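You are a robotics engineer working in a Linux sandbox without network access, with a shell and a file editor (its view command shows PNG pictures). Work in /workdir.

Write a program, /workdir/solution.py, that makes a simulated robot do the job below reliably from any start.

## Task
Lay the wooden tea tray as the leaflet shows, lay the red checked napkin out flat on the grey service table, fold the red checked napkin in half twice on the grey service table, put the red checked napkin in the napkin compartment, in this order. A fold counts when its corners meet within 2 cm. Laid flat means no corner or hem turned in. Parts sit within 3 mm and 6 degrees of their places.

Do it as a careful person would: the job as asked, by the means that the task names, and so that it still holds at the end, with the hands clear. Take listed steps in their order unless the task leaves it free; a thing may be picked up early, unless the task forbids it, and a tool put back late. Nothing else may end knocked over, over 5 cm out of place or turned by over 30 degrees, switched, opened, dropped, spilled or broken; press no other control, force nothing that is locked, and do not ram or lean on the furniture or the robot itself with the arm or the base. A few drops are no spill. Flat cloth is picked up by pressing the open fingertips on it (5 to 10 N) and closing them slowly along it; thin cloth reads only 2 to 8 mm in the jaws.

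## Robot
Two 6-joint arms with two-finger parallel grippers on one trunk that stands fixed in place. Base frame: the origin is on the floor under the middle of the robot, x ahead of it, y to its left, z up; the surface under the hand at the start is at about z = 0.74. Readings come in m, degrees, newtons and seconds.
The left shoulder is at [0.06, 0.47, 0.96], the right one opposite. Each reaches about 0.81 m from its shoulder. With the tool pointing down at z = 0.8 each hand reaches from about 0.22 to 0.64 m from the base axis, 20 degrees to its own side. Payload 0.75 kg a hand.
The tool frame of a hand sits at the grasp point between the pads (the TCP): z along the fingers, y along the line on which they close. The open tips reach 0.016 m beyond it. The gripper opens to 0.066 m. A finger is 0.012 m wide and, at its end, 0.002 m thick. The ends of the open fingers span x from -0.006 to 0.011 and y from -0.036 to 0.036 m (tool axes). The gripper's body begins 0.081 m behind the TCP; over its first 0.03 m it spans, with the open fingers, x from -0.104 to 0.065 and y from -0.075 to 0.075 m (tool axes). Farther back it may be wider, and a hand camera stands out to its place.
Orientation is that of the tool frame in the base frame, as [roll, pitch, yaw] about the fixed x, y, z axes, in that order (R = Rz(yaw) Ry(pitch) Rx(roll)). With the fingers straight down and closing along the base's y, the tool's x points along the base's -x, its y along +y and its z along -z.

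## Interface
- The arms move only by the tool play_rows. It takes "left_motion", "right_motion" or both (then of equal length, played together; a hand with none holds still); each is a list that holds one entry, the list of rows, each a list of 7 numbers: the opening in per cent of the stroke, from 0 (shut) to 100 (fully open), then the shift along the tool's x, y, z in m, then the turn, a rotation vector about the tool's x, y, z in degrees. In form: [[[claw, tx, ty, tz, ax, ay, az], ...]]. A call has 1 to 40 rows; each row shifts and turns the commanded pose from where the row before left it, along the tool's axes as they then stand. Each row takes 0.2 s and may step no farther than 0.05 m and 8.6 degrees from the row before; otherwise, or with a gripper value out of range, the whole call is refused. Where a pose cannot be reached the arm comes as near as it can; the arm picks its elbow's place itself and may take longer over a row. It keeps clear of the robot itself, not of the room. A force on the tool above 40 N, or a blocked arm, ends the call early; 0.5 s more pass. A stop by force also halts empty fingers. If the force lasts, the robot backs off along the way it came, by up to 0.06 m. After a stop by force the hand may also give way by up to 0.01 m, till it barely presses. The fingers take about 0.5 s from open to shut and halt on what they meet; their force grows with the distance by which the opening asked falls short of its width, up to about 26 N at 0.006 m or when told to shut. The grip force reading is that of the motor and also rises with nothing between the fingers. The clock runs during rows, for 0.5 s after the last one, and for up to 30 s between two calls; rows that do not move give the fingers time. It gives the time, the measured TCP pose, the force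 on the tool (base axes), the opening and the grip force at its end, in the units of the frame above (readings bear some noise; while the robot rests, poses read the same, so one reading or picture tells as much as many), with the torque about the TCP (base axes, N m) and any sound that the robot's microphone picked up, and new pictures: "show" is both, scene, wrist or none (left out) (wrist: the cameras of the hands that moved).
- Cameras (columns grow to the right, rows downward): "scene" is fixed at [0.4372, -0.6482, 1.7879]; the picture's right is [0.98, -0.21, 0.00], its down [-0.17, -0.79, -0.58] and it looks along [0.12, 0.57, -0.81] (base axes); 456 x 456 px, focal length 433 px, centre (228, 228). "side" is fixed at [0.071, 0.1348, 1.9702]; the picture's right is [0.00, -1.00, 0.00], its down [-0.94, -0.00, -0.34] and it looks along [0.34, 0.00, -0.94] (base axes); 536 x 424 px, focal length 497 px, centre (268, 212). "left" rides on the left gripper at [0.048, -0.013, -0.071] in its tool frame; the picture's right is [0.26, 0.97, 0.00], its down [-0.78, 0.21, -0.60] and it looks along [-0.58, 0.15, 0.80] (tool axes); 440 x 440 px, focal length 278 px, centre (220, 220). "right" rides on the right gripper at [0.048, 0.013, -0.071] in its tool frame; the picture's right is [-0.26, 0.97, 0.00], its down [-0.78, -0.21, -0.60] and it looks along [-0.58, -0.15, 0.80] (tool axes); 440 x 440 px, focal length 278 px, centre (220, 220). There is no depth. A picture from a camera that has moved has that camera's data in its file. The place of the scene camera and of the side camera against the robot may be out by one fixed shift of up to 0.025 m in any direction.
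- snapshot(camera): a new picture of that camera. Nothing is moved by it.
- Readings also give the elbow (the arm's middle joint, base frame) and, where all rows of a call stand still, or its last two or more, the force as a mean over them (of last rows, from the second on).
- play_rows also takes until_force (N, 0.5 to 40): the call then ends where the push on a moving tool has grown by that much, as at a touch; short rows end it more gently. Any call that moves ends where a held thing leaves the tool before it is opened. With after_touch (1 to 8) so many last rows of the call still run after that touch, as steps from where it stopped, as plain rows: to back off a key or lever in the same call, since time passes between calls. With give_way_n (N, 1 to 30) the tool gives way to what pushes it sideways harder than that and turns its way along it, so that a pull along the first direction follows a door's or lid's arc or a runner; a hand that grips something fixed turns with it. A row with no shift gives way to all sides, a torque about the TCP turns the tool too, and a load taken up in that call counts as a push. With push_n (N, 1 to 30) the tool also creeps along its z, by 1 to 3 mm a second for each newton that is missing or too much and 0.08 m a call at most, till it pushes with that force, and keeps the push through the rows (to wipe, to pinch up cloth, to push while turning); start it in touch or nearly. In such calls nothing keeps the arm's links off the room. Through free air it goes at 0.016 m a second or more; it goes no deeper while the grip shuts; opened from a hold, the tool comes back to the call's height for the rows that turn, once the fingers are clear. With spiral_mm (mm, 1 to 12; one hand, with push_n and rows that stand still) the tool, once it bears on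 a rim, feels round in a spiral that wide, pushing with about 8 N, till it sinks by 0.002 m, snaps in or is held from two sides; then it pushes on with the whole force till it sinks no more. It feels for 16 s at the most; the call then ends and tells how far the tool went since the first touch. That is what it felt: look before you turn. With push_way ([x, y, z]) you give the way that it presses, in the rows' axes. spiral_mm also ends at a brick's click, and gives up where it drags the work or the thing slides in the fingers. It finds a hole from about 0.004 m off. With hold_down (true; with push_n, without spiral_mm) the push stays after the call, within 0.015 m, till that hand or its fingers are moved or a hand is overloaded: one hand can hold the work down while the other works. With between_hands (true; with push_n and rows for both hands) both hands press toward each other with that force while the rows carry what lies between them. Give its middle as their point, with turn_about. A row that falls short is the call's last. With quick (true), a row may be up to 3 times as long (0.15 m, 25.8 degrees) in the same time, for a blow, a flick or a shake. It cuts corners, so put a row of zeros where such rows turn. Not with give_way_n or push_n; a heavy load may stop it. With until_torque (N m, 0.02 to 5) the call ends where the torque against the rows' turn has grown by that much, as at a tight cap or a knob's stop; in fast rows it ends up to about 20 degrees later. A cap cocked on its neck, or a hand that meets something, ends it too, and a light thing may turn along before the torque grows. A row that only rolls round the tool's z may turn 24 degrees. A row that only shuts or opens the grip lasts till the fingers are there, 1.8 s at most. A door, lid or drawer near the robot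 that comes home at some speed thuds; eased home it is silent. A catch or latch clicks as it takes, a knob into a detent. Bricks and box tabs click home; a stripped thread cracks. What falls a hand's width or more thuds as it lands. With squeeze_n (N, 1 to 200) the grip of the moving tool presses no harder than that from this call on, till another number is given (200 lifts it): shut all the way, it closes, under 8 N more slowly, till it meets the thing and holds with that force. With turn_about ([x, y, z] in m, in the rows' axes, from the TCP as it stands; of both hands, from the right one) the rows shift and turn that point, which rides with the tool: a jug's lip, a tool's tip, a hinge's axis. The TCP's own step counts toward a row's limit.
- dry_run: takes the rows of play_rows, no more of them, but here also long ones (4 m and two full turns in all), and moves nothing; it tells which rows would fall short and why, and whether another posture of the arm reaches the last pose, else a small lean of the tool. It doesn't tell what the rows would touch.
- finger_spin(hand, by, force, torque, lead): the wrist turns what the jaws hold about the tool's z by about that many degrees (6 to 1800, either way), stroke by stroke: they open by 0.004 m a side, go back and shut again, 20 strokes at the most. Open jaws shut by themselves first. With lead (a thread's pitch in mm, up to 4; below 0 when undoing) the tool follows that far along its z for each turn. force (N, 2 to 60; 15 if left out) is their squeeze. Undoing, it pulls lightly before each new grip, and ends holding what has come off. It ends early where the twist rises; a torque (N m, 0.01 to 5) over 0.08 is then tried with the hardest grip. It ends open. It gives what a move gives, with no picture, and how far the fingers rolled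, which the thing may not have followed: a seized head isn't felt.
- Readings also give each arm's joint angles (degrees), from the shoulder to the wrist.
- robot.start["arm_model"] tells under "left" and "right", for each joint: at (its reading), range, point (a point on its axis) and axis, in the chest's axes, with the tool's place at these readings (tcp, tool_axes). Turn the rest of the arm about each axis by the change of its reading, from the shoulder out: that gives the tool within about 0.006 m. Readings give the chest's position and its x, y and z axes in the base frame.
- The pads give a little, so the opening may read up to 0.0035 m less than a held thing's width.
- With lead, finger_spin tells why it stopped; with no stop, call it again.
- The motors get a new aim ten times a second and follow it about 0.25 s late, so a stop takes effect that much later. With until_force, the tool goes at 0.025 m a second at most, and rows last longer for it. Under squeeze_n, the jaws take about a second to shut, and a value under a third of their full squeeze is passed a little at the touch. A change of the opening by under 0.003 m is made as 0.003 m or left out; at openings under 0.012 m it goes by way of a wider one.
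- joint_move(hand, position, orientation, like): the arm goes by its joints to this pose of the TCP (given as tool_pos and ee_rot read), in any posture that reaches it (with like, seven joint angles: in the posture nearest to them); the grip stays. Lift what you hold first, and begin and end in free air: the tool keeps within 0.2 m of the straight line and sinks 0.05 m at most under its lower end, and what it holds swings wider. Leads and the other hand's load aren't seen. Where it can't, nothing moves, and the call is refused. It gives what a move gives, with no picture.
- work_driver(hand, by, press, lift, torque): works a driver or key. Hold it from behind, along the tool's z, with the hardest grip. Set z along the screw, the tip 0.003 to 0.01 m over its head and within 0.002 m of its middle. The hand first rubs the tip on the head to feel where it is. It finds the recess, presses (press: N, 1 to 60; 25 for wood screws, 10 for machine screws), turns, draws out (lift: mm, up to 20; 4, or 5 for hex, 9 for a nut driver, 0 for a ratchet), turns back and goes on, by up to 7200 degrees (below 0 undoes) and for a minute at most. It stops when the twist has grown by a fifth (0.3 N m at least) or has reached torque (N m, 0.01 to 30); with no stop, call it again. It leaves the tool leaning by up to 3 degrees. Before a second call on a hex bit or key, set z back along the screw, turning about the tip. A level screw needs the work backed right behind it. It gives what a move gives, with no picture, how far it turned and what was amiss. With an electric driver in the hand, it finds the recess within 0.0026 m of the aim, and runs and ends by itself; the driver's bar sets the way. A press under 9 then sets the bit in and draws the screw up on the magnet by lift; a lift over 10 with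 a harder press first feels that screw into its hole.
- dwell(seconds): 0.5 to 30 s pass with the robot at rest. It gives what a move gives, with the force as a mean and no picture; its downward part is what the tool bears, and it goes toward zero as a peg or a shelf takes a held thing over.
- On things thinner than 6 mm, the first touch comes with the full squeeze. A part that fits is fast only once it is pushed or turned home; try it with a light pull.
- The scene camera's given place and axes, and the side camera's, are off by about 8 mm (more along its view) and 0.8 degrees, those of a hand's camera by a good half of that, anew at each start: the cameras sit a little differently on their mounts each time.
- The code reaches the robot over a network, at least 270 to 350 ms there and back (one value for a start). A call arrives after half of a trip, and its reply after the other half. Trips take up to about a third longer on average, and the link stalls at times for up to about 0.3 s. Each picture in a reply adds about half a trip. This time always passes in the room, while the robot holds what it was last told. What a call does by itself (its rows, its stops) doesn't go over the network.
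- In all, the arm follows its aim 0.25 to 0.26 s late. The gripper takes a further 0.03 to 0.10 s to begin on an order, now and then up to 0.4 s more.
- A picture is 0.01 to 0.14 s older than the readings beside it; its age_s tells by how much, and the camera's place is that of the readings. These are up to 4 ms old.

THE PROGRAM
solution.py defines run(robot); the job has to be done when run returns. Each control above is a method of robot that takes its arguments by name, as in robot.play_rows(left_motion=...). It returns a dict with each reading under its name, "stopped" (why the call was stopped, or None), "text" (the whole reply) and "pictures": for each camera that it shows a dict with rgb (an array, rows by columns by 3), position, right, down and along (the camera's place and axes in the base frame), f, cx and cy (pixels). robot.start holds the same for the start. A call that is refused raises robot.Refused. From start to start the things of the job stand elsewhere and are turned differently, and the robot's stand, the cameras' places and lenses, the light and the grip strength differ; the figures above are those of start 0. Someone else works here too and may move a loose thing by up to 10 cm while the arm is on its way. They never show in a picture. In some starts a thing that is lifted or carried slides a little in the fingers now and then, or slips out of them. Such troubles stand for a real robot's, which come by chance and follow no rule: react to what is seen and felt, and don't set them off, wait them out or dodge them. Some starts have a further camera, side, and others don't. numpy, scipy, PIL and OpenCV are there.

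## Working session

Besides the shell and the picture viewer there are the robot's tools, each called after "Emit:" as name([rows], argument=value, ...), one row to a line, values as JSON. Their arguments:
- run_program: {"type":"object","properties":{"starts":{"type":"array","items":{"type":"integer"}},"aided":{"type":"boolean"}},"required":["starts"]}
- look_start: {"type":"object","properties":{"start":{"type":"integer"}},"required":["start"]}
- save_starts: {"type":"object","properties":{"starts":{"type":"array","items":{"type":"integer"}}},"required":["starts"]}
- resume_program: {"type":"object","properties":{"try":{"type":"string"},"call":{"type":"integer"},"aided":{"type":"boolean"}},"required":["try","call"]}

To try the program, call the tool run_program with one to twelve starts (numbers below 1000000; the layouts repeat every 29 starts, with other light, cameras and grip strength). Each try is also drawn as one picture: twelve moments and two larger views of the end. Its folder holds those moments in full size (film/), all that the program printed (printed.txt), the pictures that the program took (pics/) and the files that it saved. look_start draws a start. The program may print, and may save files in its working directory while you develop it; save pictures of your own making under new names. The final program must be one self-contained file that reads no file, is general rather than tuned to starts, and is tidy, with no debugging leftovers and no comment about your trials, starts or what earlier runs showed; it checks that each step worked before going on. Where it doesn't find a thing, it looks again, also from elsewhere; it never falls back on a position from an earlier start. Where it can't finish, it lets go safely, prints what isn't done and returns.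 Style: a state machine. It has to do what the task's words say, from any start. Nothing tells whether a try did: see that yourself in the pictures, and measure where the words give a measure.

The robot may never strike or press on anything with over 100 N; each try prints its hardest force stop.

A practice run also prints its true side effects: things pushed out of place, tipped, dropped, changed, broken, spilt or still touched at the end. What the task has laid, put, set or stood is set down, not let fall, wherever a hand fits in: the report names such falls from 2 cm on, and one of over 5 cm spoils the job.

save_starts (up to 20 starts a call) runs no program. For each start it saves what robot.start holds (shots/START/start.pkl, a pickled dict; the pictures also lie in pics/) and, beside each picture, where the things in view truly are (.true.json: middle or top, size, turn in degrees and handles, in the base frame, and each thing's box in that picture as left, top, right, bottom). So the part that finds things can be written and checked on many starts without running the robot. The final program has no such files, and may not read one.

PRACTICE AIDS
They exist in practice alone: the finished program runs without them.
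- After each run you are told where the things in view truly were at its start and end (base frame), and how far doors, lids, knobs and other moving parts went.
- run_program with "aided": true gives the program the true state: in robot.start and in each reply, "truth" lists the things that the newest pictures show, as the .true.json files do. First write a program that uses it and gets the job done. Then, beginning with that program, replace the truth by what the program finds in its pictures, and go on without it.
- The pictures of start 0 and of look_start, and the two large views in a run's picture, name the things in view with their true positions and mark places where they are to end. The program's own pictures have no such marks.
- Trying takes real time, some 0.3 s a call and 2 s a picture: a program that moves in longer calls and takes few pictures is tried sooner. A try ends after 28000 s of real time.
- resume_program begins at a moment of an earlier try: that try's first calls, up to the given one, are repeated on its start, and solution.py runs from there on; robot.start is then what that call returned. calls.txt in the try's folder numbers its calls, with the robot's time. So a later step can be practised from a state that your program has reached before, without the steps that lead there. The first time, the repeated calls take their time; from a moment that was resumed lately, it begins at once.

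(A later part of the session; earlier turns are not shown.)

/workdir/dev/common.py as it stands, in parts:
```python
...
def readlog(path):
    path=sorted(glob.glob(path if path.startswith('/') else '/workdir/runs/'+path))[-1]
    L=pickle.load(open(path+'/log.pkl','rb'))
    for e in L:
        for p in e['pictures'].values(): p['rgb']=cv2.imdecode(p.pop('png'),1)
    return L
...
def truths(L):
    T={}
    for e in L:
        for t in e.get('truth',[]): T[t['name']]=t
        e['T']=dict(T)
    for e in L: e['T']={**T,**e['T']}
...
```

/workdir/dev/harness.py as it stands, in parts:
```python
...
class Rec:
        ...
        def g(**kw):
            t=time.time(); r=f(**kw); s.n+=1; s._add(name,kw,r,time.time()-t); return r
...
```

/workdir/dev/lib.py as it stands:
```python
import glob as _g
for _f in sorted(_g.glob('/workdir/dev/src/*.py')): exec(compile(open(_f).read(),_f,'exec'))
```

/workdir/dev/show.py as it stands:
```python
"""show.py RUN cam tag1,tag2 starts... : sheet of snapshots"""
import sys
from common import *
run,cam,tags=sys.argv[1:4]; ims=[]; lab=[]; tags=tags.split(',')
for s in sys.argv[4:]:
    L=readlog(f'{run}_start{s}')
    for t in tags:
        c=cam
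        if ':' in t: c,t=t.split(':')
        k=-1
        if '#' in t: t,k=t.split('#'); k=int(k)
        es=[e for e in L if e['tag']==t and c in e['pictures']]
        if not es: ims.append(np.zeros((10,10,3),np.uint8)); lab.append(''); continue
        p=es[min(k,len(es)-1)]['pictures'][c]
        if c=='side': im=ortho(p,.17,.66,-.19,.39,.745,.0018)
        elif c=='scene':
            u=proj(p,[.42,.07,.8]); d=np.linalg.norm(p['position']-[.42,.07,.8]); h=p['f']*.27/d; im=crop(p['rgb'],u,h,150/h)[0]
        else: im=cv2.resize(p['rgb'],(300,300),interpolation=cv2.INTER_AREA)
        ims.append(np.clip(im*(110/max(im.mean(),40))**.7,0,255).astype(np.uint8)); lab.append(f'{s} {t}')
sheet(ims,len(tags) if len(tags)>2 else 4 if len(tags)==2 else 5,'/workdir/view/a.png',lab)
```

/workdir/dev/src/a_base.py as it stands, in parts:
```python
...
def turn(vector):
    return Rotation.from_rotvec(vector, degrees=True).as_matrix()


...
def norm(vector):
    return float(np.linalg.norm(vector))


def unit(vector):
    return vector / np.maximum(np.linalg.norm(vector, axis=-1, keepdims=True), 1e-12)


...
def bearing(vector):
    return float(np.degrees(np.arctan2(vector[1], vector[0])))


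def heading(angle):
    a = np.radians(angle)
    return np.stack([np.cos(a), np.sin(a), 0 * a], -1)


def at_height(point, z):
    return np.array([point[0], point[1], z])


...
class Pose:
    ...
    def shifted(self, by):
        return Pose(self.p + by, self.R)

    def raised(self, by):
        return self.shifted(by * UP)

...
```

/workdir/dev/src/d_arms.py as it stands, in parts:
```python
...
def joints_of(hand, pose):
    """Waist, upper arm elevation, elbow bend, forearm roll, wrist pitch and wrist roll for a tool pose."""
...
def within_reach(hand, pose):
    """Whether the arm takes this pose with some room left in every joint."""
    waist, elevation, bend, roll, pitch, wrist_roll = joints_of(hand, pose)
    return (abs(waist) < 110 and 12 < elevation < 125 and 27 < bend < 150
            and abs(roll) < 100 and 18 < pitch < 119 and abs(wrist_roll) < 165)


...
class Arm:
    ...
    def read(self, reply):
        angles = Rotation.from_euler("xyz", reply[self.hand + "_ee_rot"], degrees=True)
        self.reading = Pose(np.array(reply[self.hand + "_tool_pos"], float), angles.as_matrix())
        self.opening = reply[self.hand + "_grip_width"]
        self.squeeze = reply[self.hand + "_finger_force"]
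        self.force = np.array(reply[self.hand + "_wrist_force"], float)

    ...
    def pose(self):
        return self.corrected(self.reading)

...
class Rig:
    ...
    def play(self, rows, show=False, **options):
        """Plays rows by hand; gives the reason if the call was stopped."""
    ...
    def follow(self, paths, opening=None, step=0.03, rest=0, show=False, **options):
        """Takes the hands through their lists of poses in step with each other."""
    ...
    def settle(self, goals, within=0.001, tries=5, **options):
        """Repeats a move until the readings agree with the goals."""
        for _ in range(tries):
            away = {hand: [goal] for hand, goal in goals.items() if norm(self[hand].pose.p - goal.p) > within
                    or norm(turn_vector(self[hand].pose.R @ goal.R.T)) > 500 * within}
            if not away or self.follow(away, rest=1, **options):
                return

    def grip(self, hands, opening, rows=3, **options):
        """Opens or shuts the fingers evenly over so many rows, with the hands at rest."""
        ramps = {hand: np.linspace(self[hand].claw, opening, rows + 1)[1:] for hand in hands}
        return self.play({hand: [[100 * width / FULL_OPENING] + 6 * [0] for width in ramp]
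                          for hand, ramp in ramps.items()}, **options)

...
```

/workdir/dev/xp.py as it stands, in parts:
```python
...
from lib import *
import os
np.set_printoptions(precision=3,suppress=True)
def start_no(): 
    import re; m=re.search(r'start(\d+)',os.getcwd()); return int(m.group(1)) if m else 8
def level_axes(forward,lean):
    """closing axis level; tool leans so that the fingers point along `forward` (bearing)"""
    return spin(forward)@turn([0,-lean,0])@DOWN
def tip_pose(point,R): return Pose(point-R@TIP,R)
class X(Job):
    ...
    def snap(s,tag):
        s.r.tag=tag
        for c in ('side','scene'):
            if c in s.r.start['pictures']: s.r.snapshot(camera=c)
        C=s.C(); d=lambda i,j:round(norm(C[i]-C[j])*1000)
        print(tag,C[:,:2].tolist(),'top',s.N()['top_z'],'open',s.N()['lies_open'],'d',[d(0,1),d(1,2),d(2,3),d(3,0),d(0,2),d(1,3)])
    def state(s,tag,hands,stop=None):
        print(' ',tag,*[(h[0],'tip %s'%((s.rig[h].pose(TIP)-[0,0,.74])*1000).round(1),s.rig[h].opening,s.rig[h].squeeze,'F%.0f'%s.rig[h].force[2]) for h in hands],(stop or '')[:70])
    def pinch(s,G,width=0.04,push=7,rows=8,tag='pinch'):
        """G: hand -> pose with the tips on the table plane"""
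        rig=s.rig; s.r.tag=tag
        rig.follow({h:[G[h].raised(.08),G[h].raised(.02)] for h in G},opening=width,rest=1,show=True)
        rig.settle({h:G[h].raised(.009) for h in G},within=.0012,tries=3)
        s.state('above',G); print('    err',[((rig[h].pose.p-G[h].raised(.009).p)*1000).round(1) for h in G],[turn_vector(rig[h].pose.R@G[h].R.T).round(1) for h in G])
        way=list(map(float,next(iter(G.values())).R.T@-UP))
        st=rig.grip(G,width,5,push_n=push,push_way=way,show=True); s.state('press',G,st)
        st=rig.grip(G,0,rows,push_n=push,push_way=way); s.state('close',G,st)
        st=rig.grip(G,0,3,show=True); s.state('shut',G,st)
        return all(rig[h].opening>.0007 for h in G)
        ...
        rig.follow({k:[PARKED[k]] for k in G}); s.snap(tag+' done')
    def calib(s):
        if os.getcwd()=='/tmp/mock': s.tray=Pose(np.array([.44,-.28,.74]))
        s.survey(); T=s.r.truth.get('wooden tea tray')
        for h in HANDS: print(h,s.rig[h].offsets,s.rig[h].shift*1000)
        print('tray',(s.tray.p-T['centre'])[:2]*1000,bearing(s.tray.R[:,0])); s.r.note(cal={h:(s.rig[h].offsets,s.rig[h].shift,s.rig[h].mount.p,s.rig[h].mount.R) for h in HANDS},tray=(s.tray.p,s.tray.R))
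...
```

View /workdir/view/a.png

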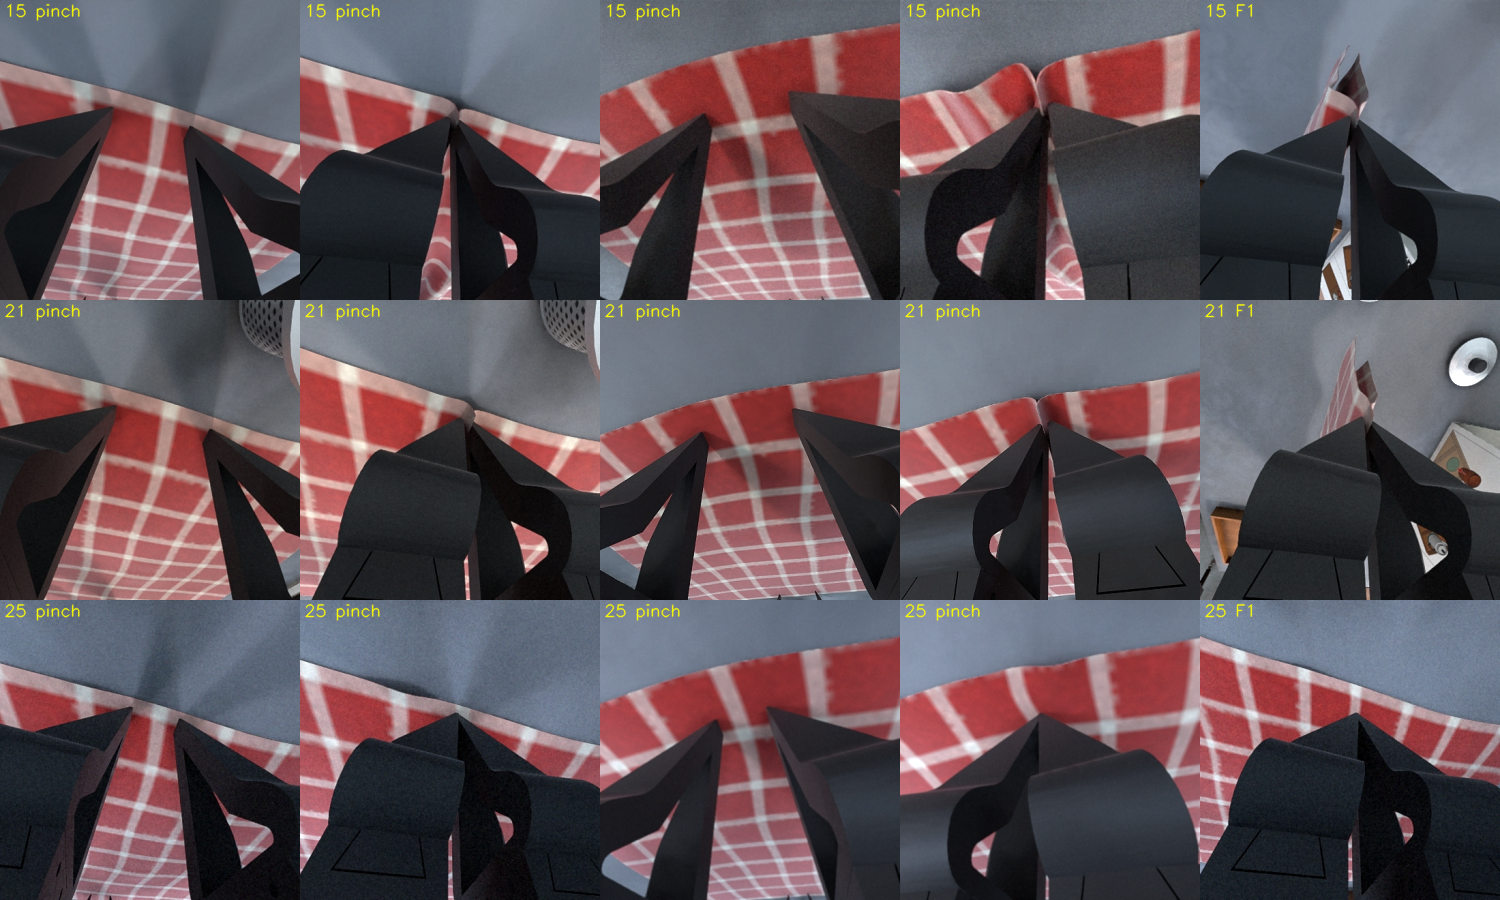

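```bash
cd /workdir/dev; python3 - <<'E'
p='xp.py'; s=open(p).read()
a=s.index('    def pinch('); b=s.index('    def calib(')
s=s[:a]+'''    def pinch(s,G,width=0.055,push=7,rows=8,tag='pinch'):
        """G: hand -> pose with the tips on the table plane"""
        rig=s.rig; s.r.tag=tag
        for h in G:
            if not within_reach(h,G[h]): print('  UNREACH',h,joints_of(h,G[h]))
        st=rig.follow({h:[G[h].raised(.10),G[h].raised(.025)] for h in G},opening=width,rest=1,show=True)
        if st: print('  ST',st)
        rig.settle({h:G[h].raised(.015) for h in G},within=.0015,tries=2)
        st=rig.follow({h:[G[h].raised(-.004)] for h in G},step=.007,rest=1); s.state('down',G,st)
        if len(G)==1: way=list(map(float,next(iter(G.values())).R.T@-UP))
        else: way=list(map(float,unit(sum(g.R.T@-UP for g in G.values()))))
        st=rig.grip(G,width,4,push_n=push,push_way=way,show=True); s.state('press',G,st)
        ramp=list(np.linspace(width,.008,rows+1)[1:])+[0,0]
        st=rig.play({h:[[100*w/FULL_OPENING]+6*[0] for w in ramp] for h in G},push_n=push,push_way=way)
        if st: print('  ST',st)
        st=rig.grip(G,0,2,show=True); s.state('shut',G,st)
        for h in G: rig[h].direction[1]=-1
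        return all(rig[h].opening>.0007 for h in G)
    def keys(s,K,tag,step=.02,**kw):
        for k in K:
            for h in k:
                if not within_reach(h,k[h]): print('  UNREACH',tag,h,k[h].p,joints_of(h,k[h]).round())
        s.r.tag=tag; st=s.rig.follow({h:[k[h] for k in K] for h in K[0]},step=step,show=True,**kw); s.state(tag,K[0],st); s.snap(tag)
    def let_go(s,G,tag):
        rig=s.rig; s.r.tag=tag
        rig.grip(G,.018,2,show=True)
        rig.follow({h:[G[h].shifted(-.045*G[h].R[:,2]),G[h].shifted(-.045*G[h].R[:,2]).raised(.1)] for h in G},step=.02)
        rig.follow({k:[PARKED[k]] for k in G}); s.snap(tag)
'''+s[b:]
s+='''
def pair(c,beta,sep,z,leans=(0,0),tilt=0):
    """tips on a line of bearing beta; tilt turns the fingers toward bearing beta-90"""
    c=at_height(c,TABLE_Z+z); T=turn(heading(beta)*-tilt)
    return {h:tip_pose(c+sg*sep/2*heading(beta),T@level_axes(beta+90+90*sg,l)) for h,sg,l in zip(HANDS,(1,-1),leans)}
def lay(end,beta,sep,leans,tilt,travel,top,low=.012):
    d=heading(beta+90)
    return [pair(at_height(end,0)-d*travel*(1-a),beta,sep,low+(top-low)*b,leans,tilt) for a,b in((0,1),(.25,.8),(.55,.48),(.8,.18),(1,0))]
'''
open(p,'w').write(s)
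E
cat > ../solution.py <<'E'
import sys; sys.path.insert(0,'/workdir/dev')
from harness import wrap as hwrap
from xp import *
def main(robot):
    s=X(robot); s.calib(); rig=s.rig; k=start_no()
    s.snap('start'); C=s.C(); C[:,2]=TABLE_Z
    o=np.argsort(C[:,1]); ML,MR=C[o[2:]].mean(0),C[o[:2]].mean(0); b0=bearing(ML-MR); c0=(ML+MR)/2+.007*heading(b0)*-1
    width,push,b3={8:(.055,7,90),9:(.06,7,135),15:(.05,7,90),17:(.055,5,135),21:(.055,9,135),25:(.066,7,90),19:(.055,7,135),3:(.05,7,90)}[k%29]
    sep=.275
    ok=s.pinch(pair(c0,b0,sep,0,(8,8)),width,push); s.snap('pinched')
    if not ok: print('no pinch'); return
    sep=norm(rig['left'].pose(TIP)-rig['right'].pose(TIP))
    x0=max(.27,s.tray.p[0]-.176); end=np.array([x0+.025,.065]); K=lay(end,96,sep,(15,25),25,.25,.16)
    s.keys([pair(c0,b0,sep,.04,(8,8)),pair(c0,b0,sep,.16,(12,18),12),K[0]],'F1 hang',rest=1)
    s.keys(K[1:3],'F1 mid'); s.keys(K[3:],'F1 low',rest=1); s.let_go(K[-1],'F1 done')
    C=s.C(); C[:,2]=TABLE_Z; o=np.argsort(C[:,1]); A,B=C[o[2:]].mean(0),C[o[:2]].mean(0); b2=bearing(A-B)-90; u=heading(b2)
    crease=at_height(end,TABLE_Z)-.018*u; M=(A+B)/2; depth=(M-crease)@u
    far=M-.025*u; near=M-(depth-.02)*u; sep=norm(far-near); c=(far+near)/2; print('F2 sep',sep)
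    ok=s.pinch(pair(c,b2,sep,0,(10,35)),width,push,tag='pinch2'); s.snap('pinched2')
    if not ok: print('no pinch2'); return
    sep=norm(rig['left'].pose(TIP)-rig['right'].pose(TIP))
    K=lay([x0+.025,.02],90,sep,(23,23),25,.24,.16) if b3==90 else lay([x0+.06,-.03],125,sep,(30,16),25,.23,.16)
    c1=(K[0]['left'](TIP)+K[0]['right'](TIP))/2; b3=90 if b3==90 else 125; l3=np.array((23,23) if b3==90 else (30,16))
    H=[pair(c,b2,sep,.04,(10,35)),pair(c+[-.02,-.02,0],b2+15,sep,.16,(10,35))]
    for a in (.25,.5,.75): H.append(pair((c+[-.02,-.02,0])*(1-a*a)+c1*a*a,(b2+15)*(1-a)+b3*a,sep,.16,np.array((10,35))*(1-a)+l3*a,25*a*a))
    s.keys(H+[K[0]],'F2 hang',rest=1)
    s.keys(K[1:3],'F2 mid'); s.keys(K[3:],'F2 low',rest=1); s.let_go(K[-1],'F2 done')
    d=heading(b3+90); spine=(K[-1]['left'](TIP)+K[-1]['right'](TIP))/2+.015*d; P=at_height(spine-(width/2+.008)*d,TABLE_Z)
    def one(p,b,z,tilt=0): return {'right':tip_pose(at_height(p,TABLE_Z+z),turn(heading(b)*-tilt)@level_axes(b,10))}
    ok=s.pinch(one(P,b3,0),width,push,tag='pinch3'); s.snap('pinched3')
    if not ok: print('no pinch3'); return
    c=s.tray(COMPARTMENT); Y=np.array([0,1,0])
    if b3==90: K=[one(P,b3,.04),one(P,b3,.15),one(c+.16*Y,135,.17),one(c+.12*Y,180,.16,15)]
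    else: K=[one(P+.02*d,b3,.04),one(c+.16*Y,160,.08,10),one(c+.10*Y,180,.08,15)]
    s.keys(K,'C hang',rest=1)
    s.keys([one(c+.03*Y,180,.09 if b3==90 else .07,20)],'C mid'); K=[one(c-.04*Y,180,.045,20),one(c-.07*Y,180,.022,20)]; s.keys(K,'C low',rest=1); s.let_go(K[-1],'C done')
    print('done')
run=hwrap(main)
E
python3 mock.py 8 2>&1 | tail -8; grep UNR /tmp/mock/out.txt
```

```text
done | real 5
calls 84 time 169.39999999999998
  UNREACH F1 mid left [0.386 0.212 0.837] [-42.  66. 115.  30.  15.  18.]
  UNREACH F1 mid right [ 0.415 -0.063  0.837] [ 48.  50.  90.  13.  16. -66.]
  UNREACH F1 low left [0.324 0.206 0.792] [-51.  63. 124.  81.  12. -42.]
  UNREACH F1 low right [ 0.353 -0.069  0.792] [ 54.  50. 102.  -0.   3. -48.]
  UNREACH F1 low left [0.274 0.201 0.766] [-61.  59. 129. 105.  16. -76.]
  UNREACH F1 low right [ 0.303 -0.075  0.765] [  60.   49.  109. -144.    6.  102.]
  UNREACH F2 mid left [0.397 0.079 0.837] [-50.  53.  95.  11.  15.  35.]
  UNREACH F2 low left [0.337 0.079 0.792] [-58.  51. 105.  60.   8. -20.]
  UNREACH F2 low right [ 0.337 -0.039  0.792] [ 61.  47.  96. -45.  12.   7.]
  UNREACH F2 low left [0.289 0.079 0.766] [-64.  50. 110. 102.  11. -68.]
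  UNREACH F2 low right [ 0.289 -0.039  0.766] [ 67.  46. 101. -76.  12.  44.]
  UNREACH C mid right [ 0.371 -0.255  0.844] [  23.   61.  102.   28.   54. -176.]
  UNREACH C low right [ 0.371 -0.325  0.799] [ 13.  57. 108.  29.  49. 170.]
```

```bash
cd /workdir/dev; python3 - <<'E'
p='xp.py'; s=open(p).read()
a=s.index('def lay(')
s=s[:a]+'''def lay(end,beta,sep,leans0,leans1,tilt0,tilt1,travel,top,low=.012):
    d=heading(beta+90); mix=lambda x,y,a:np.array(x)*(1-a)+np.array(y)*a
    return [pair(at_height(end,0)-d*travel*(1-a),beta,sep,low+(top-low)*b,mix(leans0,leans1,a),mix(tilt0,tilt1,a)) for a,b in((0,1),(.25,.8),(.55,.48),(.8,.18),(1,0))]
'''
open(p,'w').write(s)
p='../solution.py'; s=open(p).read()
s=s.replace("lay(end,96,sep,(15,25),25,.25,.16)","lay(end,96,sep,(10,25),(0,5),25,10,.25,.16)")
s=s.replace("lay([x0+.025,.02],90,sep,(23,23),25,.24,.16) if b3==90 else lay([x0+.06,-.03],125,sep,(30,16),25,.23,.16)","lay([x0+.025,.02],90,sep,(23,23),(22,22),25,0,.24,.16) if b3==90 else lay([x0+.06,-.02],125,sep,(30,16),(28,16),25,0,.23,.16)")
a=s.index("    def one("); b=s.index("    print('done')")
s=s[:a]+'''    def one(p,b,z,tilt=0): return {'right':tip_pose(at_height(p,TABLE_Z+z),turn(heading(b)*-tilt)@level_axes(b,0 if abs(b)<60 and b3!=90 and tilt else 5))}
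    f=90 if b3==90 else b3-180
    ok=s.pinch(one(P,f,0),width,push,tag='pinch3'); s.snap('pinched3')
    if not ok: print('no pinch3'); return
    c=s.tray(COMPARTMENT); Y=np.array([0,1,0])*(-1 if b3==90 else 1); t=15 if b3==90 else -10
    if b3==90: K=[one(P,f,.04),one(P,f,.17),one(c,45,.18),one(c+.13*Y,0,.17)]
    else: K=[one(P+.02*d,f,.04),one(c+.16*Y,-20,.08),one(c+.10*Y,0,.08,t)]
    s.keys(K,'C hang',rest=1)
    s.keys([one(c+.03*Y,0,.09 if b3==90 else .07,t/2)],'C mid'); K=[one(c-.04*Y,0,.045,t/2),one(c-.07*Y,0,.022,t/2)]; s.keys(K,'C low',rest=1); s.let_go(K[-1],'C done')
'''+s[b:]
open(p,'w').write(s)
E
python3 mock.py 8 2>&1 | tail -8; grep UNR /tmp/mock/out.txt; sed -i 's/else 8$/else int(sys.argv[1])/; s/^import os/import os,sys/' xp.py;  python3 mock.py 9 2>&1 | tail -8; grep UNR /tmp/mock/out.txt
```

```text
done | real 5
calls 83 time 150.2
done | real 5
calls 82 time 142.99999999999997
  UNREACH F2 hang right [0.545 0.063 0.914] [ 44.  13.   2.  12.  74. -85.]
  UNREACH F2 mid right [0.499 0.031 0.885] [ 45.  15.  10.  13.  74. -84.]
  UNREACH F2 low left [0.333 0.054 0.793] [-59.  49.  96.  25.  16. -25.]
  UNREACH F2 low left [0.296 0.028 0.767] [-63.  45.  95.  19.  12. -26.]
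```

```bash
cd /workdir/dev; sed -i 's/lay(\[x0+.06,-.02\],125,sep,(30,16),(28,16),25,0,.23,.16)/lay([x0+.05,-.02],115,sep,(25,24),(23,22),35,0,.22,.16)/; s/else 125; l3=np.array((23,23) if b3==90 else (30,16))/else 115; l3=np.array((23,23))/' ../solution.py; python3 mock.py 9 2>&1 | tail -8; grep UNR /tmp/mock/out.txt
```

```text
done | real 5
calls 82 time 141.4
```

Emit:
run_program(starts=[8,9,15,17,21,25], aided=true)

```text
start 8: the program ran to its end; ended at 122 s after 45 calls; force stops 0; side effects: bt napkin is still touched; picture: runs/009_start8/film.png
truly, at the start (base frame, m): small steel teapot middle [0.56, 0.443, 0.78], turned 32.0 degrees; tea infuser middle [0.292, 0.388, 0.764], turned -69.0 degrees; teapot lid middle [0.387, 0.442, 0.755], turned -68.0 degrees; clay cup middle [0.42, 0.318, 0.771], turned -158.0 degrees; red checked napkin middle [0.433, 0.08, 0.741], its own corners [[0.254, 0.235, 0.741], [0.279, -0.087, 0.741], [0.601, -0.069, 0.744], [0.576, 0.253, 0.741]], 100% lying open; grey service table top [0.52, 0.04, 0.74], turned -90.0 degrees; napkin compartment top [0.319, -0.305, 0.746], turned -90.0 degrees; wooden tea tray middle [0.388, -0.305, 0.753], turned -90.0 degrees
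truly, at the end (base frame, m): small steel teapot middle [0.56, 0.443, 0.78], turned 32.0 degrees; tea infuser middle [0.292, 0.388, 0.764], turned -69.0 degrees; teapot lid middle [0.387, 0.442, 0.755], turned -68.0 degrees; clay cup middle [0.42, 0.318, 0.771], turned -158.0 degrees; red checked napkin middle [0.369, 0.079, 0.745], its own corners [[0.423, 0.24, 0.741], [0.459, -0.034, 0.741], [0.462, -0.058, 0.741], [0.42, 0.204, 0.742]], 48% lying open; grey service table top [0.52, 0.04, 0.74], turned -90.0 degrees; napkin compartment top [0.319, -0.305, 0.746], turned -90.0 degrees; wooden tea tray middle [0.388, -0.305, 0.753], turned -90.0 degrees; tea tray leaflet middle [0.704, -0.167, 0.873], turned -83.0 degrees
no pinch2 | real 373

start 9: the program ran to its end; ended at 190 s after 81 calls; force stops 1, the hardest at 40 N; side effects: none; picture: runs/009_start9/film.png
truly, at the start (base frame, m): small steel teapot middle [0.533, 0.534, 0.78], turned -125.0 degrees; tea infuser middle [0.425, 0.307, 0.764], turned 35.0 degrees; teapot lid middle [0.285, 0.337, 0.755], turned 0.0 degrees; clay cup middle [0.36, 0.516, 0.771], turned 153.0 degrees; red checked napkin middle [0.439, 0.065, 0.74], its own corners [[0.236, 0.186, 0.741], [0.317, -0.126, 0.741], [0.631, -0.052, 0.741], [0.55, 0.261, 0.741]], 100% lying open; grey service table top [0.57, 0.09, 0.74], turned -90.0 degrees; napkin compartment top [0.369, -0.255, 0.746], turned -90.0 degrees; wooden tea tray middle [0.438, -0.255, 0.753], turned -90.0 degrees
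truly, at the end (base frame, m): small steel teapot middle [0.533, 0.534, 0.78], turned -125.0 degrees; tea infuser middle [0.425, 0.307, 0.764], turned 35.0 degrees; teapot lid middle [0.285, 0.337, 0.755], turned 0.0 degrees; clay cup middle [0.36, 0.516, 0.771], turned 153.0 degrees; red checked napkin middle [0.376, -0.286, 0.757], its own corners [[0.423, -0.189, 0.747], [0.351, -0.184, 0.747], [0.29, -0.208, 0.747], [0.346, -0.213, 0.747]], 27% lying open; grey service table top [0.57, 0.09, 0.74], turned -90.0 degrees; napkin compartment top [0.369, -0.255, 0.746], turned -90.0 degrees; wooden tea tray middle [0.438, -0.255, 0.753], turned -90.0 degrees; locking collar middle [0.405, -0.82, 0.747], turned -90.0 degrees; arm hub middle [0.495, -0.775, 0.752], turned -90.0 degrees
done | real 735

start 15: the program ran to its end; ended at 192 s after 80 calls; force stops 0; side effects: none; picture: runs/009_start15/film.png
truly, at the start (base frame, m): small steel teapot middle [0.591, 0.38, 0.78], turned -140.0 degrees; tea infuser middle [0.345, 0.328, 0.764], turned -103.0 degrees; teapot lid middle [0.457, 0.404, 0.755], turned -177.0 degrees; clay cup middle [0.439, 0.546, 0.771], turned 44.0 degrees; red checked napkin middle [0.467, 0.069, 0.74], its own corners [[0.267, 0.196, 0.741], [0.339, -0.119, 0.741], [0.655, -0.053, 0.746], [0.583, 0.262, 0.741]], 100% lying open; grey service table top [0.57, 0.09, 0.74], turned -90.0 degrees; napkin compartment top [0.369, -0.255, 0.746], turned -90.0 degrees; wooden tea tray middle [0.438, -0.255, 0.753], turned -90.0 degrees
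truly, at the end (base frame, m): small steel teapot middle [0.591, 0.38, 0.78], turned -140.0 degrees; tea infuser middle [0.345, 0.328, 0.764], turned -103.0 degrees; teapot lid middle [0.457, 0.404, 0.755], turned -177.0 degrees; clay cup middle [0.439, 0.546, 0.771], turned 44.0 degrees; red checked napkin middle [0.37, -0.258, 0.76], its own corners [[0.403, -0.209, 0.747], [0.382, -0.341, 0.747], [0.411, -0.292, 0.754], [0.456, -0.324, 0.747]], 24% lying open; grey service table top [0.57, 0.09, 0.74], turned -90.0 degrees; napkin compartment top [0.369, -0.255, 0.746], turned -90.0 degrees; wooden tea tray middle [0.438, -0.255, 0.753], turned -90.0 degrees; locking collar middle [0.405, -0.82, 0.747], turned -90.0 degrees; arm hub middle [0.495, -0.775, 0.752], turned -90.0 degrees
done | real 727

start 17: the program ran to its end; ended at 188 s after 82 calls; force stops 1, the hardest at 44 N; side effects: none; picture: runs/009_start17/film.png
truly, at the start (base frame, m): small steel teapot middle [0.604, 0.325, 0.78], turned -82.0 degrees; tea infuser middle [0.387, 0.353, 0.764], turned -89.0 degrees; teapot lid middle [0.368, 0.518, 0.755], turned 15.0 degrees; clay cup middle [0.497, 0.596, 0.771], turned 27.0 degrees; red checked napkin middle [0.412, 0.103, 0.74], its own corners [[0.209, 0.225, 0.74], [0.289, -0.088, 0.741], [0.604, -0.014, 0.741], [0.523, 0.299, 0.741]], 100% lying open; grey service table top [0.57, 0.09, 0.74], turned -90.0 degrees; napkin compartment top [0.369, -0.255, 0.746], turned -90.0 degrees; wooden tea tray middle [0.438, -0.255, 0.753], turned -90.0 degrees
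truly, at the end (base frame, m): small steel teapot middle [0.604, 0.325, 0.78], turned -82.0 degrees; tea infuser middle [0.387, 0.353, 0.764], turned -89.0 degrees; teapot lid middle [0.368, 0.518, 0.755], turned 15.0 degrees; clay cup middle [0.497, 0.596, 0.771], turned 27.0 degrees; red checked napkin middle [0.366, -0.279, 0.752], its own corners [[0.298, -0.178, 0.747], [0.291, -0.217, 0.748], [0.29, -0.212, 0.749], [0.293, -0.199, 0.747]], 26% lying open; grey service table top [0.57, 0.09, 0.74], turned -90.0 degrees; napkin compartment top [0.369, -0.255, 0.746], turned -90.0 degrees; wooden tea tray middle [0.438, -0.255, 0.753], turned -90.0 degrees; locking collar middle [0.405, -0.82, 0.747], turned -90.0 degrees; arm hub middle [0.495, -0.775, 0.752], turned -90.0 degrees
done | real 826

start 21: the program ran to its end; ended at 201 s after 82 calls; force stops 1, the hardest at 40 N; side effects: none; picture: runs/009_start21/film.png
truly, at the start (base frame, m): small steel teapot middle [0.552, 0.508, 0.78], turned -7.0 degrees; tea infuser middle [0.471, 0.34, 0.764], turned 47.0 degrees; teapot lid middle [0.632, 0.29, 0.755], turned 68.0 degrees; clay cup middle [0.289, 0.48, 0.771], turned 123.0 degrees; red checked napkin middle [0.453, 0.127, 0.74], its own corners [[0.279, 0.287, 0.741], [0.294, -0.035, 0.741], [0.617, -0.027, 0.741], [0.602, 0.296, 0.741]], 100% lying open; grey service table top [0.57, 0.09, 0.74], turned -90.0 degrees; napkin compartment top [0.369, -0.255, 0.746], turned -90.0 degrees; wooden tea tray middle [0.438, -0.255, 0.753], turned -90.0 degrees
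truly, at the end (base frame, m): small steel teapot middle [0.552, 0.508, 0.78], turned -7.0 degrees; tea infuser middle [0.471, 0.34, 0.764], turned 47.0 degrees; teapot lid middle [0.632, 0.29, 0.755], turned 68.0 degrees; clay cup middle [0.289, 0.48, 0.771], turned 123.0 degrees; red checked napkin middle [0.364, -0.28, 0.754], its own corners [[0.289, -0.173, 0.747], [0.304, -0.21, 0.757], [0.269, -0.259, 0.759], [0.269, -0.27, 0.765]], 29% lying open; grey service table top [0.57, 0.09, 0.74], turned -90.0 degrees; napkin compartment top [0.369, -0.255, 0.746], turned -90.0 degrees; wooden tea tray middle [0.438, -0.255, 0.753], turned -90.0 degrees; locking collar middle [0.405, -0.82, 0.747], turned -90.0 degrees; arm hub middle [0.495, -0.775, 0.752], turned -90.0 degrees
done | real 778

start 25: the program ran to its end; ended at 200 s after 81 calls; force stops 0; side effects: none; picture: runs/009_start25/film.png
truly, at the start (base frame, m): small steel teapot middle [0.621, 0.435, 0.78], turned 65.0 degrees; tea infuser middle [0.486, 0.322, 0.764], turned 172.0 degrees; teapot lid middle [0.316, 0.312, 0.755], turned 99.0 degrees; clay cup middle [0.493, 0.578, 0.771], turned -99.0 degrees; red checked napkin middle [0.468, 0.088, 0.74], its own corners [[0.337, 0.285, 0.741], [0.276, -0.033, 0.741], [0.592, -0.1, 0.741], [0.653, 0.217, 0.741]], 100% lying open; grey service table top [0.57, 0.09, 0.74], turned -90.0 degrees; napkin compartment top [0.369, -0.255, 0.746], turned -90.0 degrees; wooden tea tray middle [0.438, -0.255, 0.753], turned -90.0 degrees
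truly, at the end (base frame, m): small steel teapot middle [0.621, 0.435, 0.78], turned 65.0 degrees; tea infuser middle [0.486, 0.322, 0.764], turned 172.0 degrees; teapot lid middle [0.316, 0.312, 0.755], turned 99.0 degrees; clay cup middle [0.493, 0.578, 0.771], turned -99.0 degrees; red checked napkin middle [0.369, -0.22, 0.756], its own corners [[0.405, -0.321, 0.747], [0.399, -0.319, 0.748], [0.455, -0.286, 0.747], [0.446, -0.271, 0.747]], 25% lying open; grey service table top [0.57, 0.09, 0.74], turned -90.0 degrees; napkin compartment top [0.369, -0.255, 0.746], turned -90.0 degrees; wooden tea tray middle [0.438, -0.255, 0.753], turned -90.0 degrees; locking collar middle [0.405, -0.82, 0.747], turned -90.0 degrees; arm hub middle [0.495, -0.775, 0.752], turned -90.0 degrees
done | real 758
```

```bash
cd /workdir/dev; for s in 8 9 15 17 21 25; do echo == $s; grep -E "shut|done \[|ST|stopped" ../runs/009_start$s/out.txt | sed -E "s/\[\[.*\]\]//; s/'//g; s/tip \[[^]]* ([-0-9.]+) *\]/z \1/g"| cut -c1-170; done;  python3 show.py 009 side "F1 done,scene:F2 hang,F2 done,scene:C hang,scene:C done" 9 15 17 21 25
```

```text
== 8
  shut (l, z 5.1, 0.0077, 4.9, F8) (r, z 4.4, 0.0081, 2.8, F9) 
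F1 done  top 0.767 open 0.53 d [324, 26, 308, 42, 349, 282]
  shut (l, z 5.8, 0.01, 20.8, F8) (r, z 10.3, 0.0, 7.3, F8) 
== 9
  shut (l, z -0.2, 0.0016, 29.9, F8) (r, z 3.8, 0.0016, 25.0, F7) 
F1 done  top 0.76 open 0.56 d [324, 24, 324, 43, 347, 302]
  shut (l, z 1.4, 0.0084, 25.0, F8) (r, z 8.1, 0.0028, 15.9, F8) 
  F2 low (l, z 2.6, 0.008, 24.1, F4) (r, z 30., 0.0024, 14.6, F0) stopped in row 10 (right hand): the force on the tool passed its limit
F2 done  top 0.782 open 0.36 d [69, 105, 53, 73, 125, 67]
  shut (r, z 5., 0.008, 8.9, F8) 
C done  top 0.793 open 0.27 d [72, 66, 56, 81, 134, 29]
== 15
  shut (l, z -0., 0.0019, 21.5, F9) (r, z 3.2, 0.007, 3.8, F10) 
F1 done  top 0.756 open 0.53 d [324, 8, 323, 9, 332, 315]
  shut (l, z 1.6, 0.0029, 24.7, F8) (r, z 8.4, 0.0026, 31.6, F9) 
  F2 mid (l, z 79.6, 0.0029, 24.8, F0) (r, z 112.7, 0.0022, 30.5, F-0) stopped in row 6 (left hand): the arm was blocked; the commanded pose 
F2 done  top 0.783 open 0.26 d [30, 9, 29, 5, 33, 26]
  shut (r, z 5.4, 0.009, 25.5, F8) 
C done  top 0.787 open 0.24 d [134, 57, 56, 127, 84, 76]
== 17
  shut (l, z -0.4, 0.0022, 18.6, F6) (r, z 1., 0.002, 19.9, F7) 
F1 done  top 0.776 open 0.53 d [324, 19, 323, 31, 343, 304]
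  shut (l, z 1.7, 0.0031, 22.4, F6) (r, z 2.8, 0.0025, 9.4, F6) 
F2 done  top 0.776 open 0.27 d [34, 16, 12, 31, 19, 5]
  shut (r, z 0.8, 0.0062, 4.0, F6) 
C done  top 0.779 open 0.26 d [40, 5, 13, 22, 35, 18]
== 21
  shut (l, z -0.3, 0.0073, 3.5, F10) (r, z -0.2, 0.0016, 32.1, F9) 
F1 done  top 0.758 open 0.54 d [324, 13, 324, 6, 330, 318]
  shut (l, z 1.3, 0.01, 28.2, F11) (r, z 0.9, 0.0035, 9.7, F11) 
F2 done  top 0.777 open 0.31 d [31, 53, 30, 55, 30, 76]
  shut (r, z -0.7, 0.0067, 6.7, F10) 
C done  top 0.793 open 0.29 d [41, 60, 13, 101, 89, 70]
== 25
  shut (l, z 0.7, 0.0024, 22.8, F9) (r, z 3.3, 0.0072, 3.2, F8) 
F1 done  top 0.759 open 0.52 d [324, 7, 321, 10, 332, 314]
  shut (l, z 2.1, 0.0102, 21.6, F9) (r, z 5.5, 0.0024, 23.0, F9) 
  F2 mid (l, z 80.8, 0.0099, 21.2, F-0) (r, z 116.5, 0.0024, 23.0, F0) stopped in row 6 (left hand): the arm was blocked (hand on the other a
F2 done  top 0.772 open 0.32 d [60, 101, 30, 50, 78, 86]
  shut (r, z 3.5, 0.0069, 4.3, F8) 
C done  top 0.787 open 0.25 d [6, 65, 17, 65, 61, 67]
```

View /workdir/view/a.png

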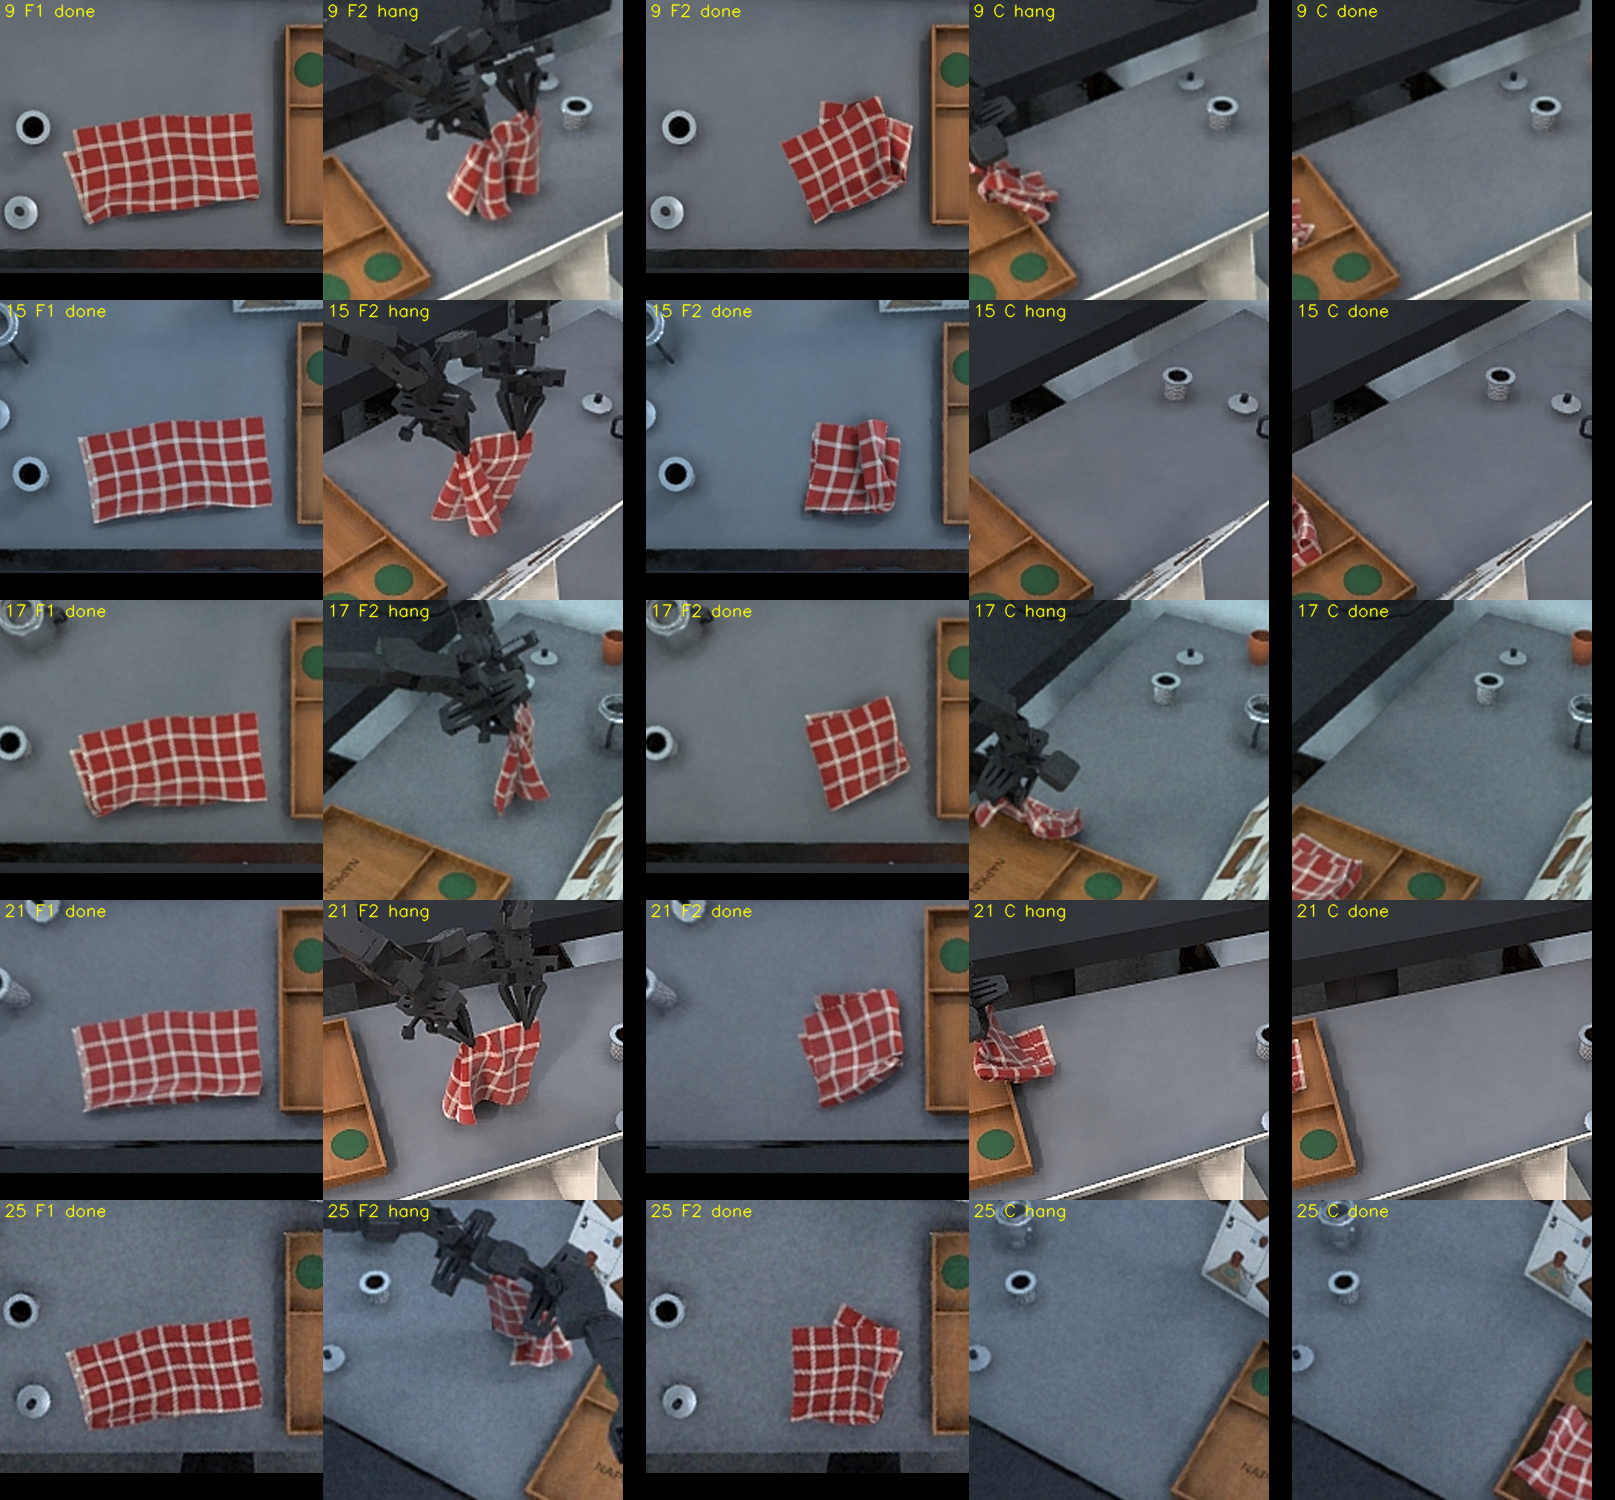

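```bash
cd /workdir/dev; cat >> common.py <<'E'
def rig_of(L,lib):
    class R_: pass
    r=R_(); r.start=L[0]
    if 'left' not in L[0]['pictures'] or 'right' not in L[0]['pictures']:
        r.start=dict(L[0],pictures={h:next(e for e in L if h in e['pictures'])['pictures'][h] for h in('left','right')})
    rig=lib['Rig'](r); ns=[e['notes'] for e in L if 'cal' in e.get('notes',{})]
    if ns:
        for h in ('left','right'): a=rig[h]; a.offsets,a.shift,p,R=ns[-1]['cal'][h]; a.mount=lib['Pose'](p,R)
        rig.tray=lib['Pose'](*ns[-1]['tray'])
    return rig
E
cat > /tmp/t.py <<'E'
import sys,time; sys.path.insert(0,'/workdir/dev')
from common import *
from lib import *
np.set_printoptions(precision=1)
for s in (8,9,15,17,21,25):
    L=readlog(f'009_start{s}'); truths(L); rig=rig_of(L,globals()); es=[e for e in L if e['tag'] in('pinch','pinched')]
    for h in HANDS:
        o=[]
        for e in es[-6:-2]:
            rig[h].read(e); C=np.array(e['T']['red checked napkin']['own_corners']); k=np.argsort(C[:,1]); k=k[2:] if h=='left' else k[:2]; k=k[np.argsort(C[k,0])]
            P=rig[h].pose; t=P(TIP); o.append('a%.0f b%.0f z%.1f r%.1f w%.1f f%.0f |'%(norm((C[k[0]]-t)[:2])*1000,norm((C[k[1]]-t)[:2])*1000,(t[2]-.74)*1000,np.degrees(P.R[2,1]),rig[h].opening*1000,rig[h].squeeze))
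        e=[e for e in L if e['tag']=='F1 hang'][0]; rig[h].read(e)
        print(s,h[0],*o,rig[h].opening,rig[h].squeeze)
E
python3 /tmp/t.py; python3 show.py 009 left "pinch#1,pinch#2,right:pinch#1,right:pinch#2,side:pinched" 8 9 17
```

```text
8 l a166 b161 z4.8 r0.4 w55.3 f0 | a165 b162 z5.1 r0.1 w55.0 f0 | a134 b138 z5.1 r0.2 w7.7 f5 | a134 b138 z5.1 r0.2 w7.7 f5 | 0.002 21.1
8 r a161 b162 z4.3 r-0.2 w55.1 f0 | a161 b161 z4.5 r-0.2 w55.1 f0 | a138 b148 z4.4 r-0.6 w8.1 f3 | a138 b148 z4.4 r-0.6 w8.1 f3 | 0.002 17.8
9 l a167 b162 z0.0 r0.4 w60.0 f0 | a167 b162 z0.0 r0.4 w60.0 f1 | a130 b159 z-0.2 r0.5 w1.6 f30 | a130 b159 z-0.2 r0.5 w1.6 f30 | 0.0016 30.0
9 r a162 b160 z4.2 r-0.4 w60.4 f1 | a162 b160 z4.2 r-0.5 w60.4 f1 | a138 b150 z3.8 r-0.8 w1.6 f24 | a138 b150 z3.8 r-0.8 w1.6 f25 | 0.0016 24.0
15 l a165 b163 z0.1 r0.2 w50.2 f0 | a165 b163 z-0.0 r0.2 w49.9 f1 | a148 b141 z-0.0 r0.1 w1.9 f22 | a148 b141 z-0.0 r0.1 w1.9 f22 | 0.0019 21.7
15 r a160 b159 z3.5 r-0.5 w50.2 f1 | a159 b159 z3.7 r-0.6 w50.2 f1 | a138 b150 z3.2 r-0.8 w7.0 f4 | a138 b150 z3.2 r-0.8 w7.0 f4 | 0.0019 31.4
17 l a165 b163 z-0.4 r0.1 w55.2 f0 | a165 b163 z-0.4 r0.1 w55.2 f0 | a128 b139 z-0.4 r0.6 w2.2 f18 | a128 b139 z-0.4 r0.6 w2.2 f19 | 0.0022 17.8
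17 r a163 b162 z0.9 r-0.0 w54.9 f0 | a163 b160 z1.0 r-0.4 w55.2 f0 | a142 b144 z1.0 r-0.6 w2.0 f20 | a142 b144 z1.0 r-0.6 w2.0 f20 | 0.002 19.4
21 l a164 b164 z-0.1 r0.1 w55.1 f0 | a164 b164 z-0.2 r0.2 w55.1 f1 | a143 b145 z-0.3 r0.6 w7.3 f3 | a143 b145 z-0.3 r0.6 w7.3 f4 | 0.0019 30.0
21 r a162 b162 z-0.1 r-0.2 w54.8 f0 | a161 b160 z0.0 r-0.6 w55.1 f0 | a137 b146 z-0.2 r-1.3 w1.6 f32 | a138 b146 z-0.2 r-1.3 w1.6 f32 | 0.0016 32.2
25 l a165 b163 z0.6 r0.3 w66.0 f0 | a165 b163 z0.6 r0.3 w66.0 f0 | a134 b126 z0.7 r0.2 w2.4 f23 | a134 b126 z0.7 r0.2 w2.4 f23 | 0.0024 22.8
25 r a163 b159 z3.3 r-0.3 w66.0 f0 | a163 b158 z3.3 r-0.4 w66.0 f0 | a135 b149 z3.3 r-0.7 w7.2 f3 | a135 b149 z3.3 r-0.7 w7.2 f3 | 0.0018 22.8
```

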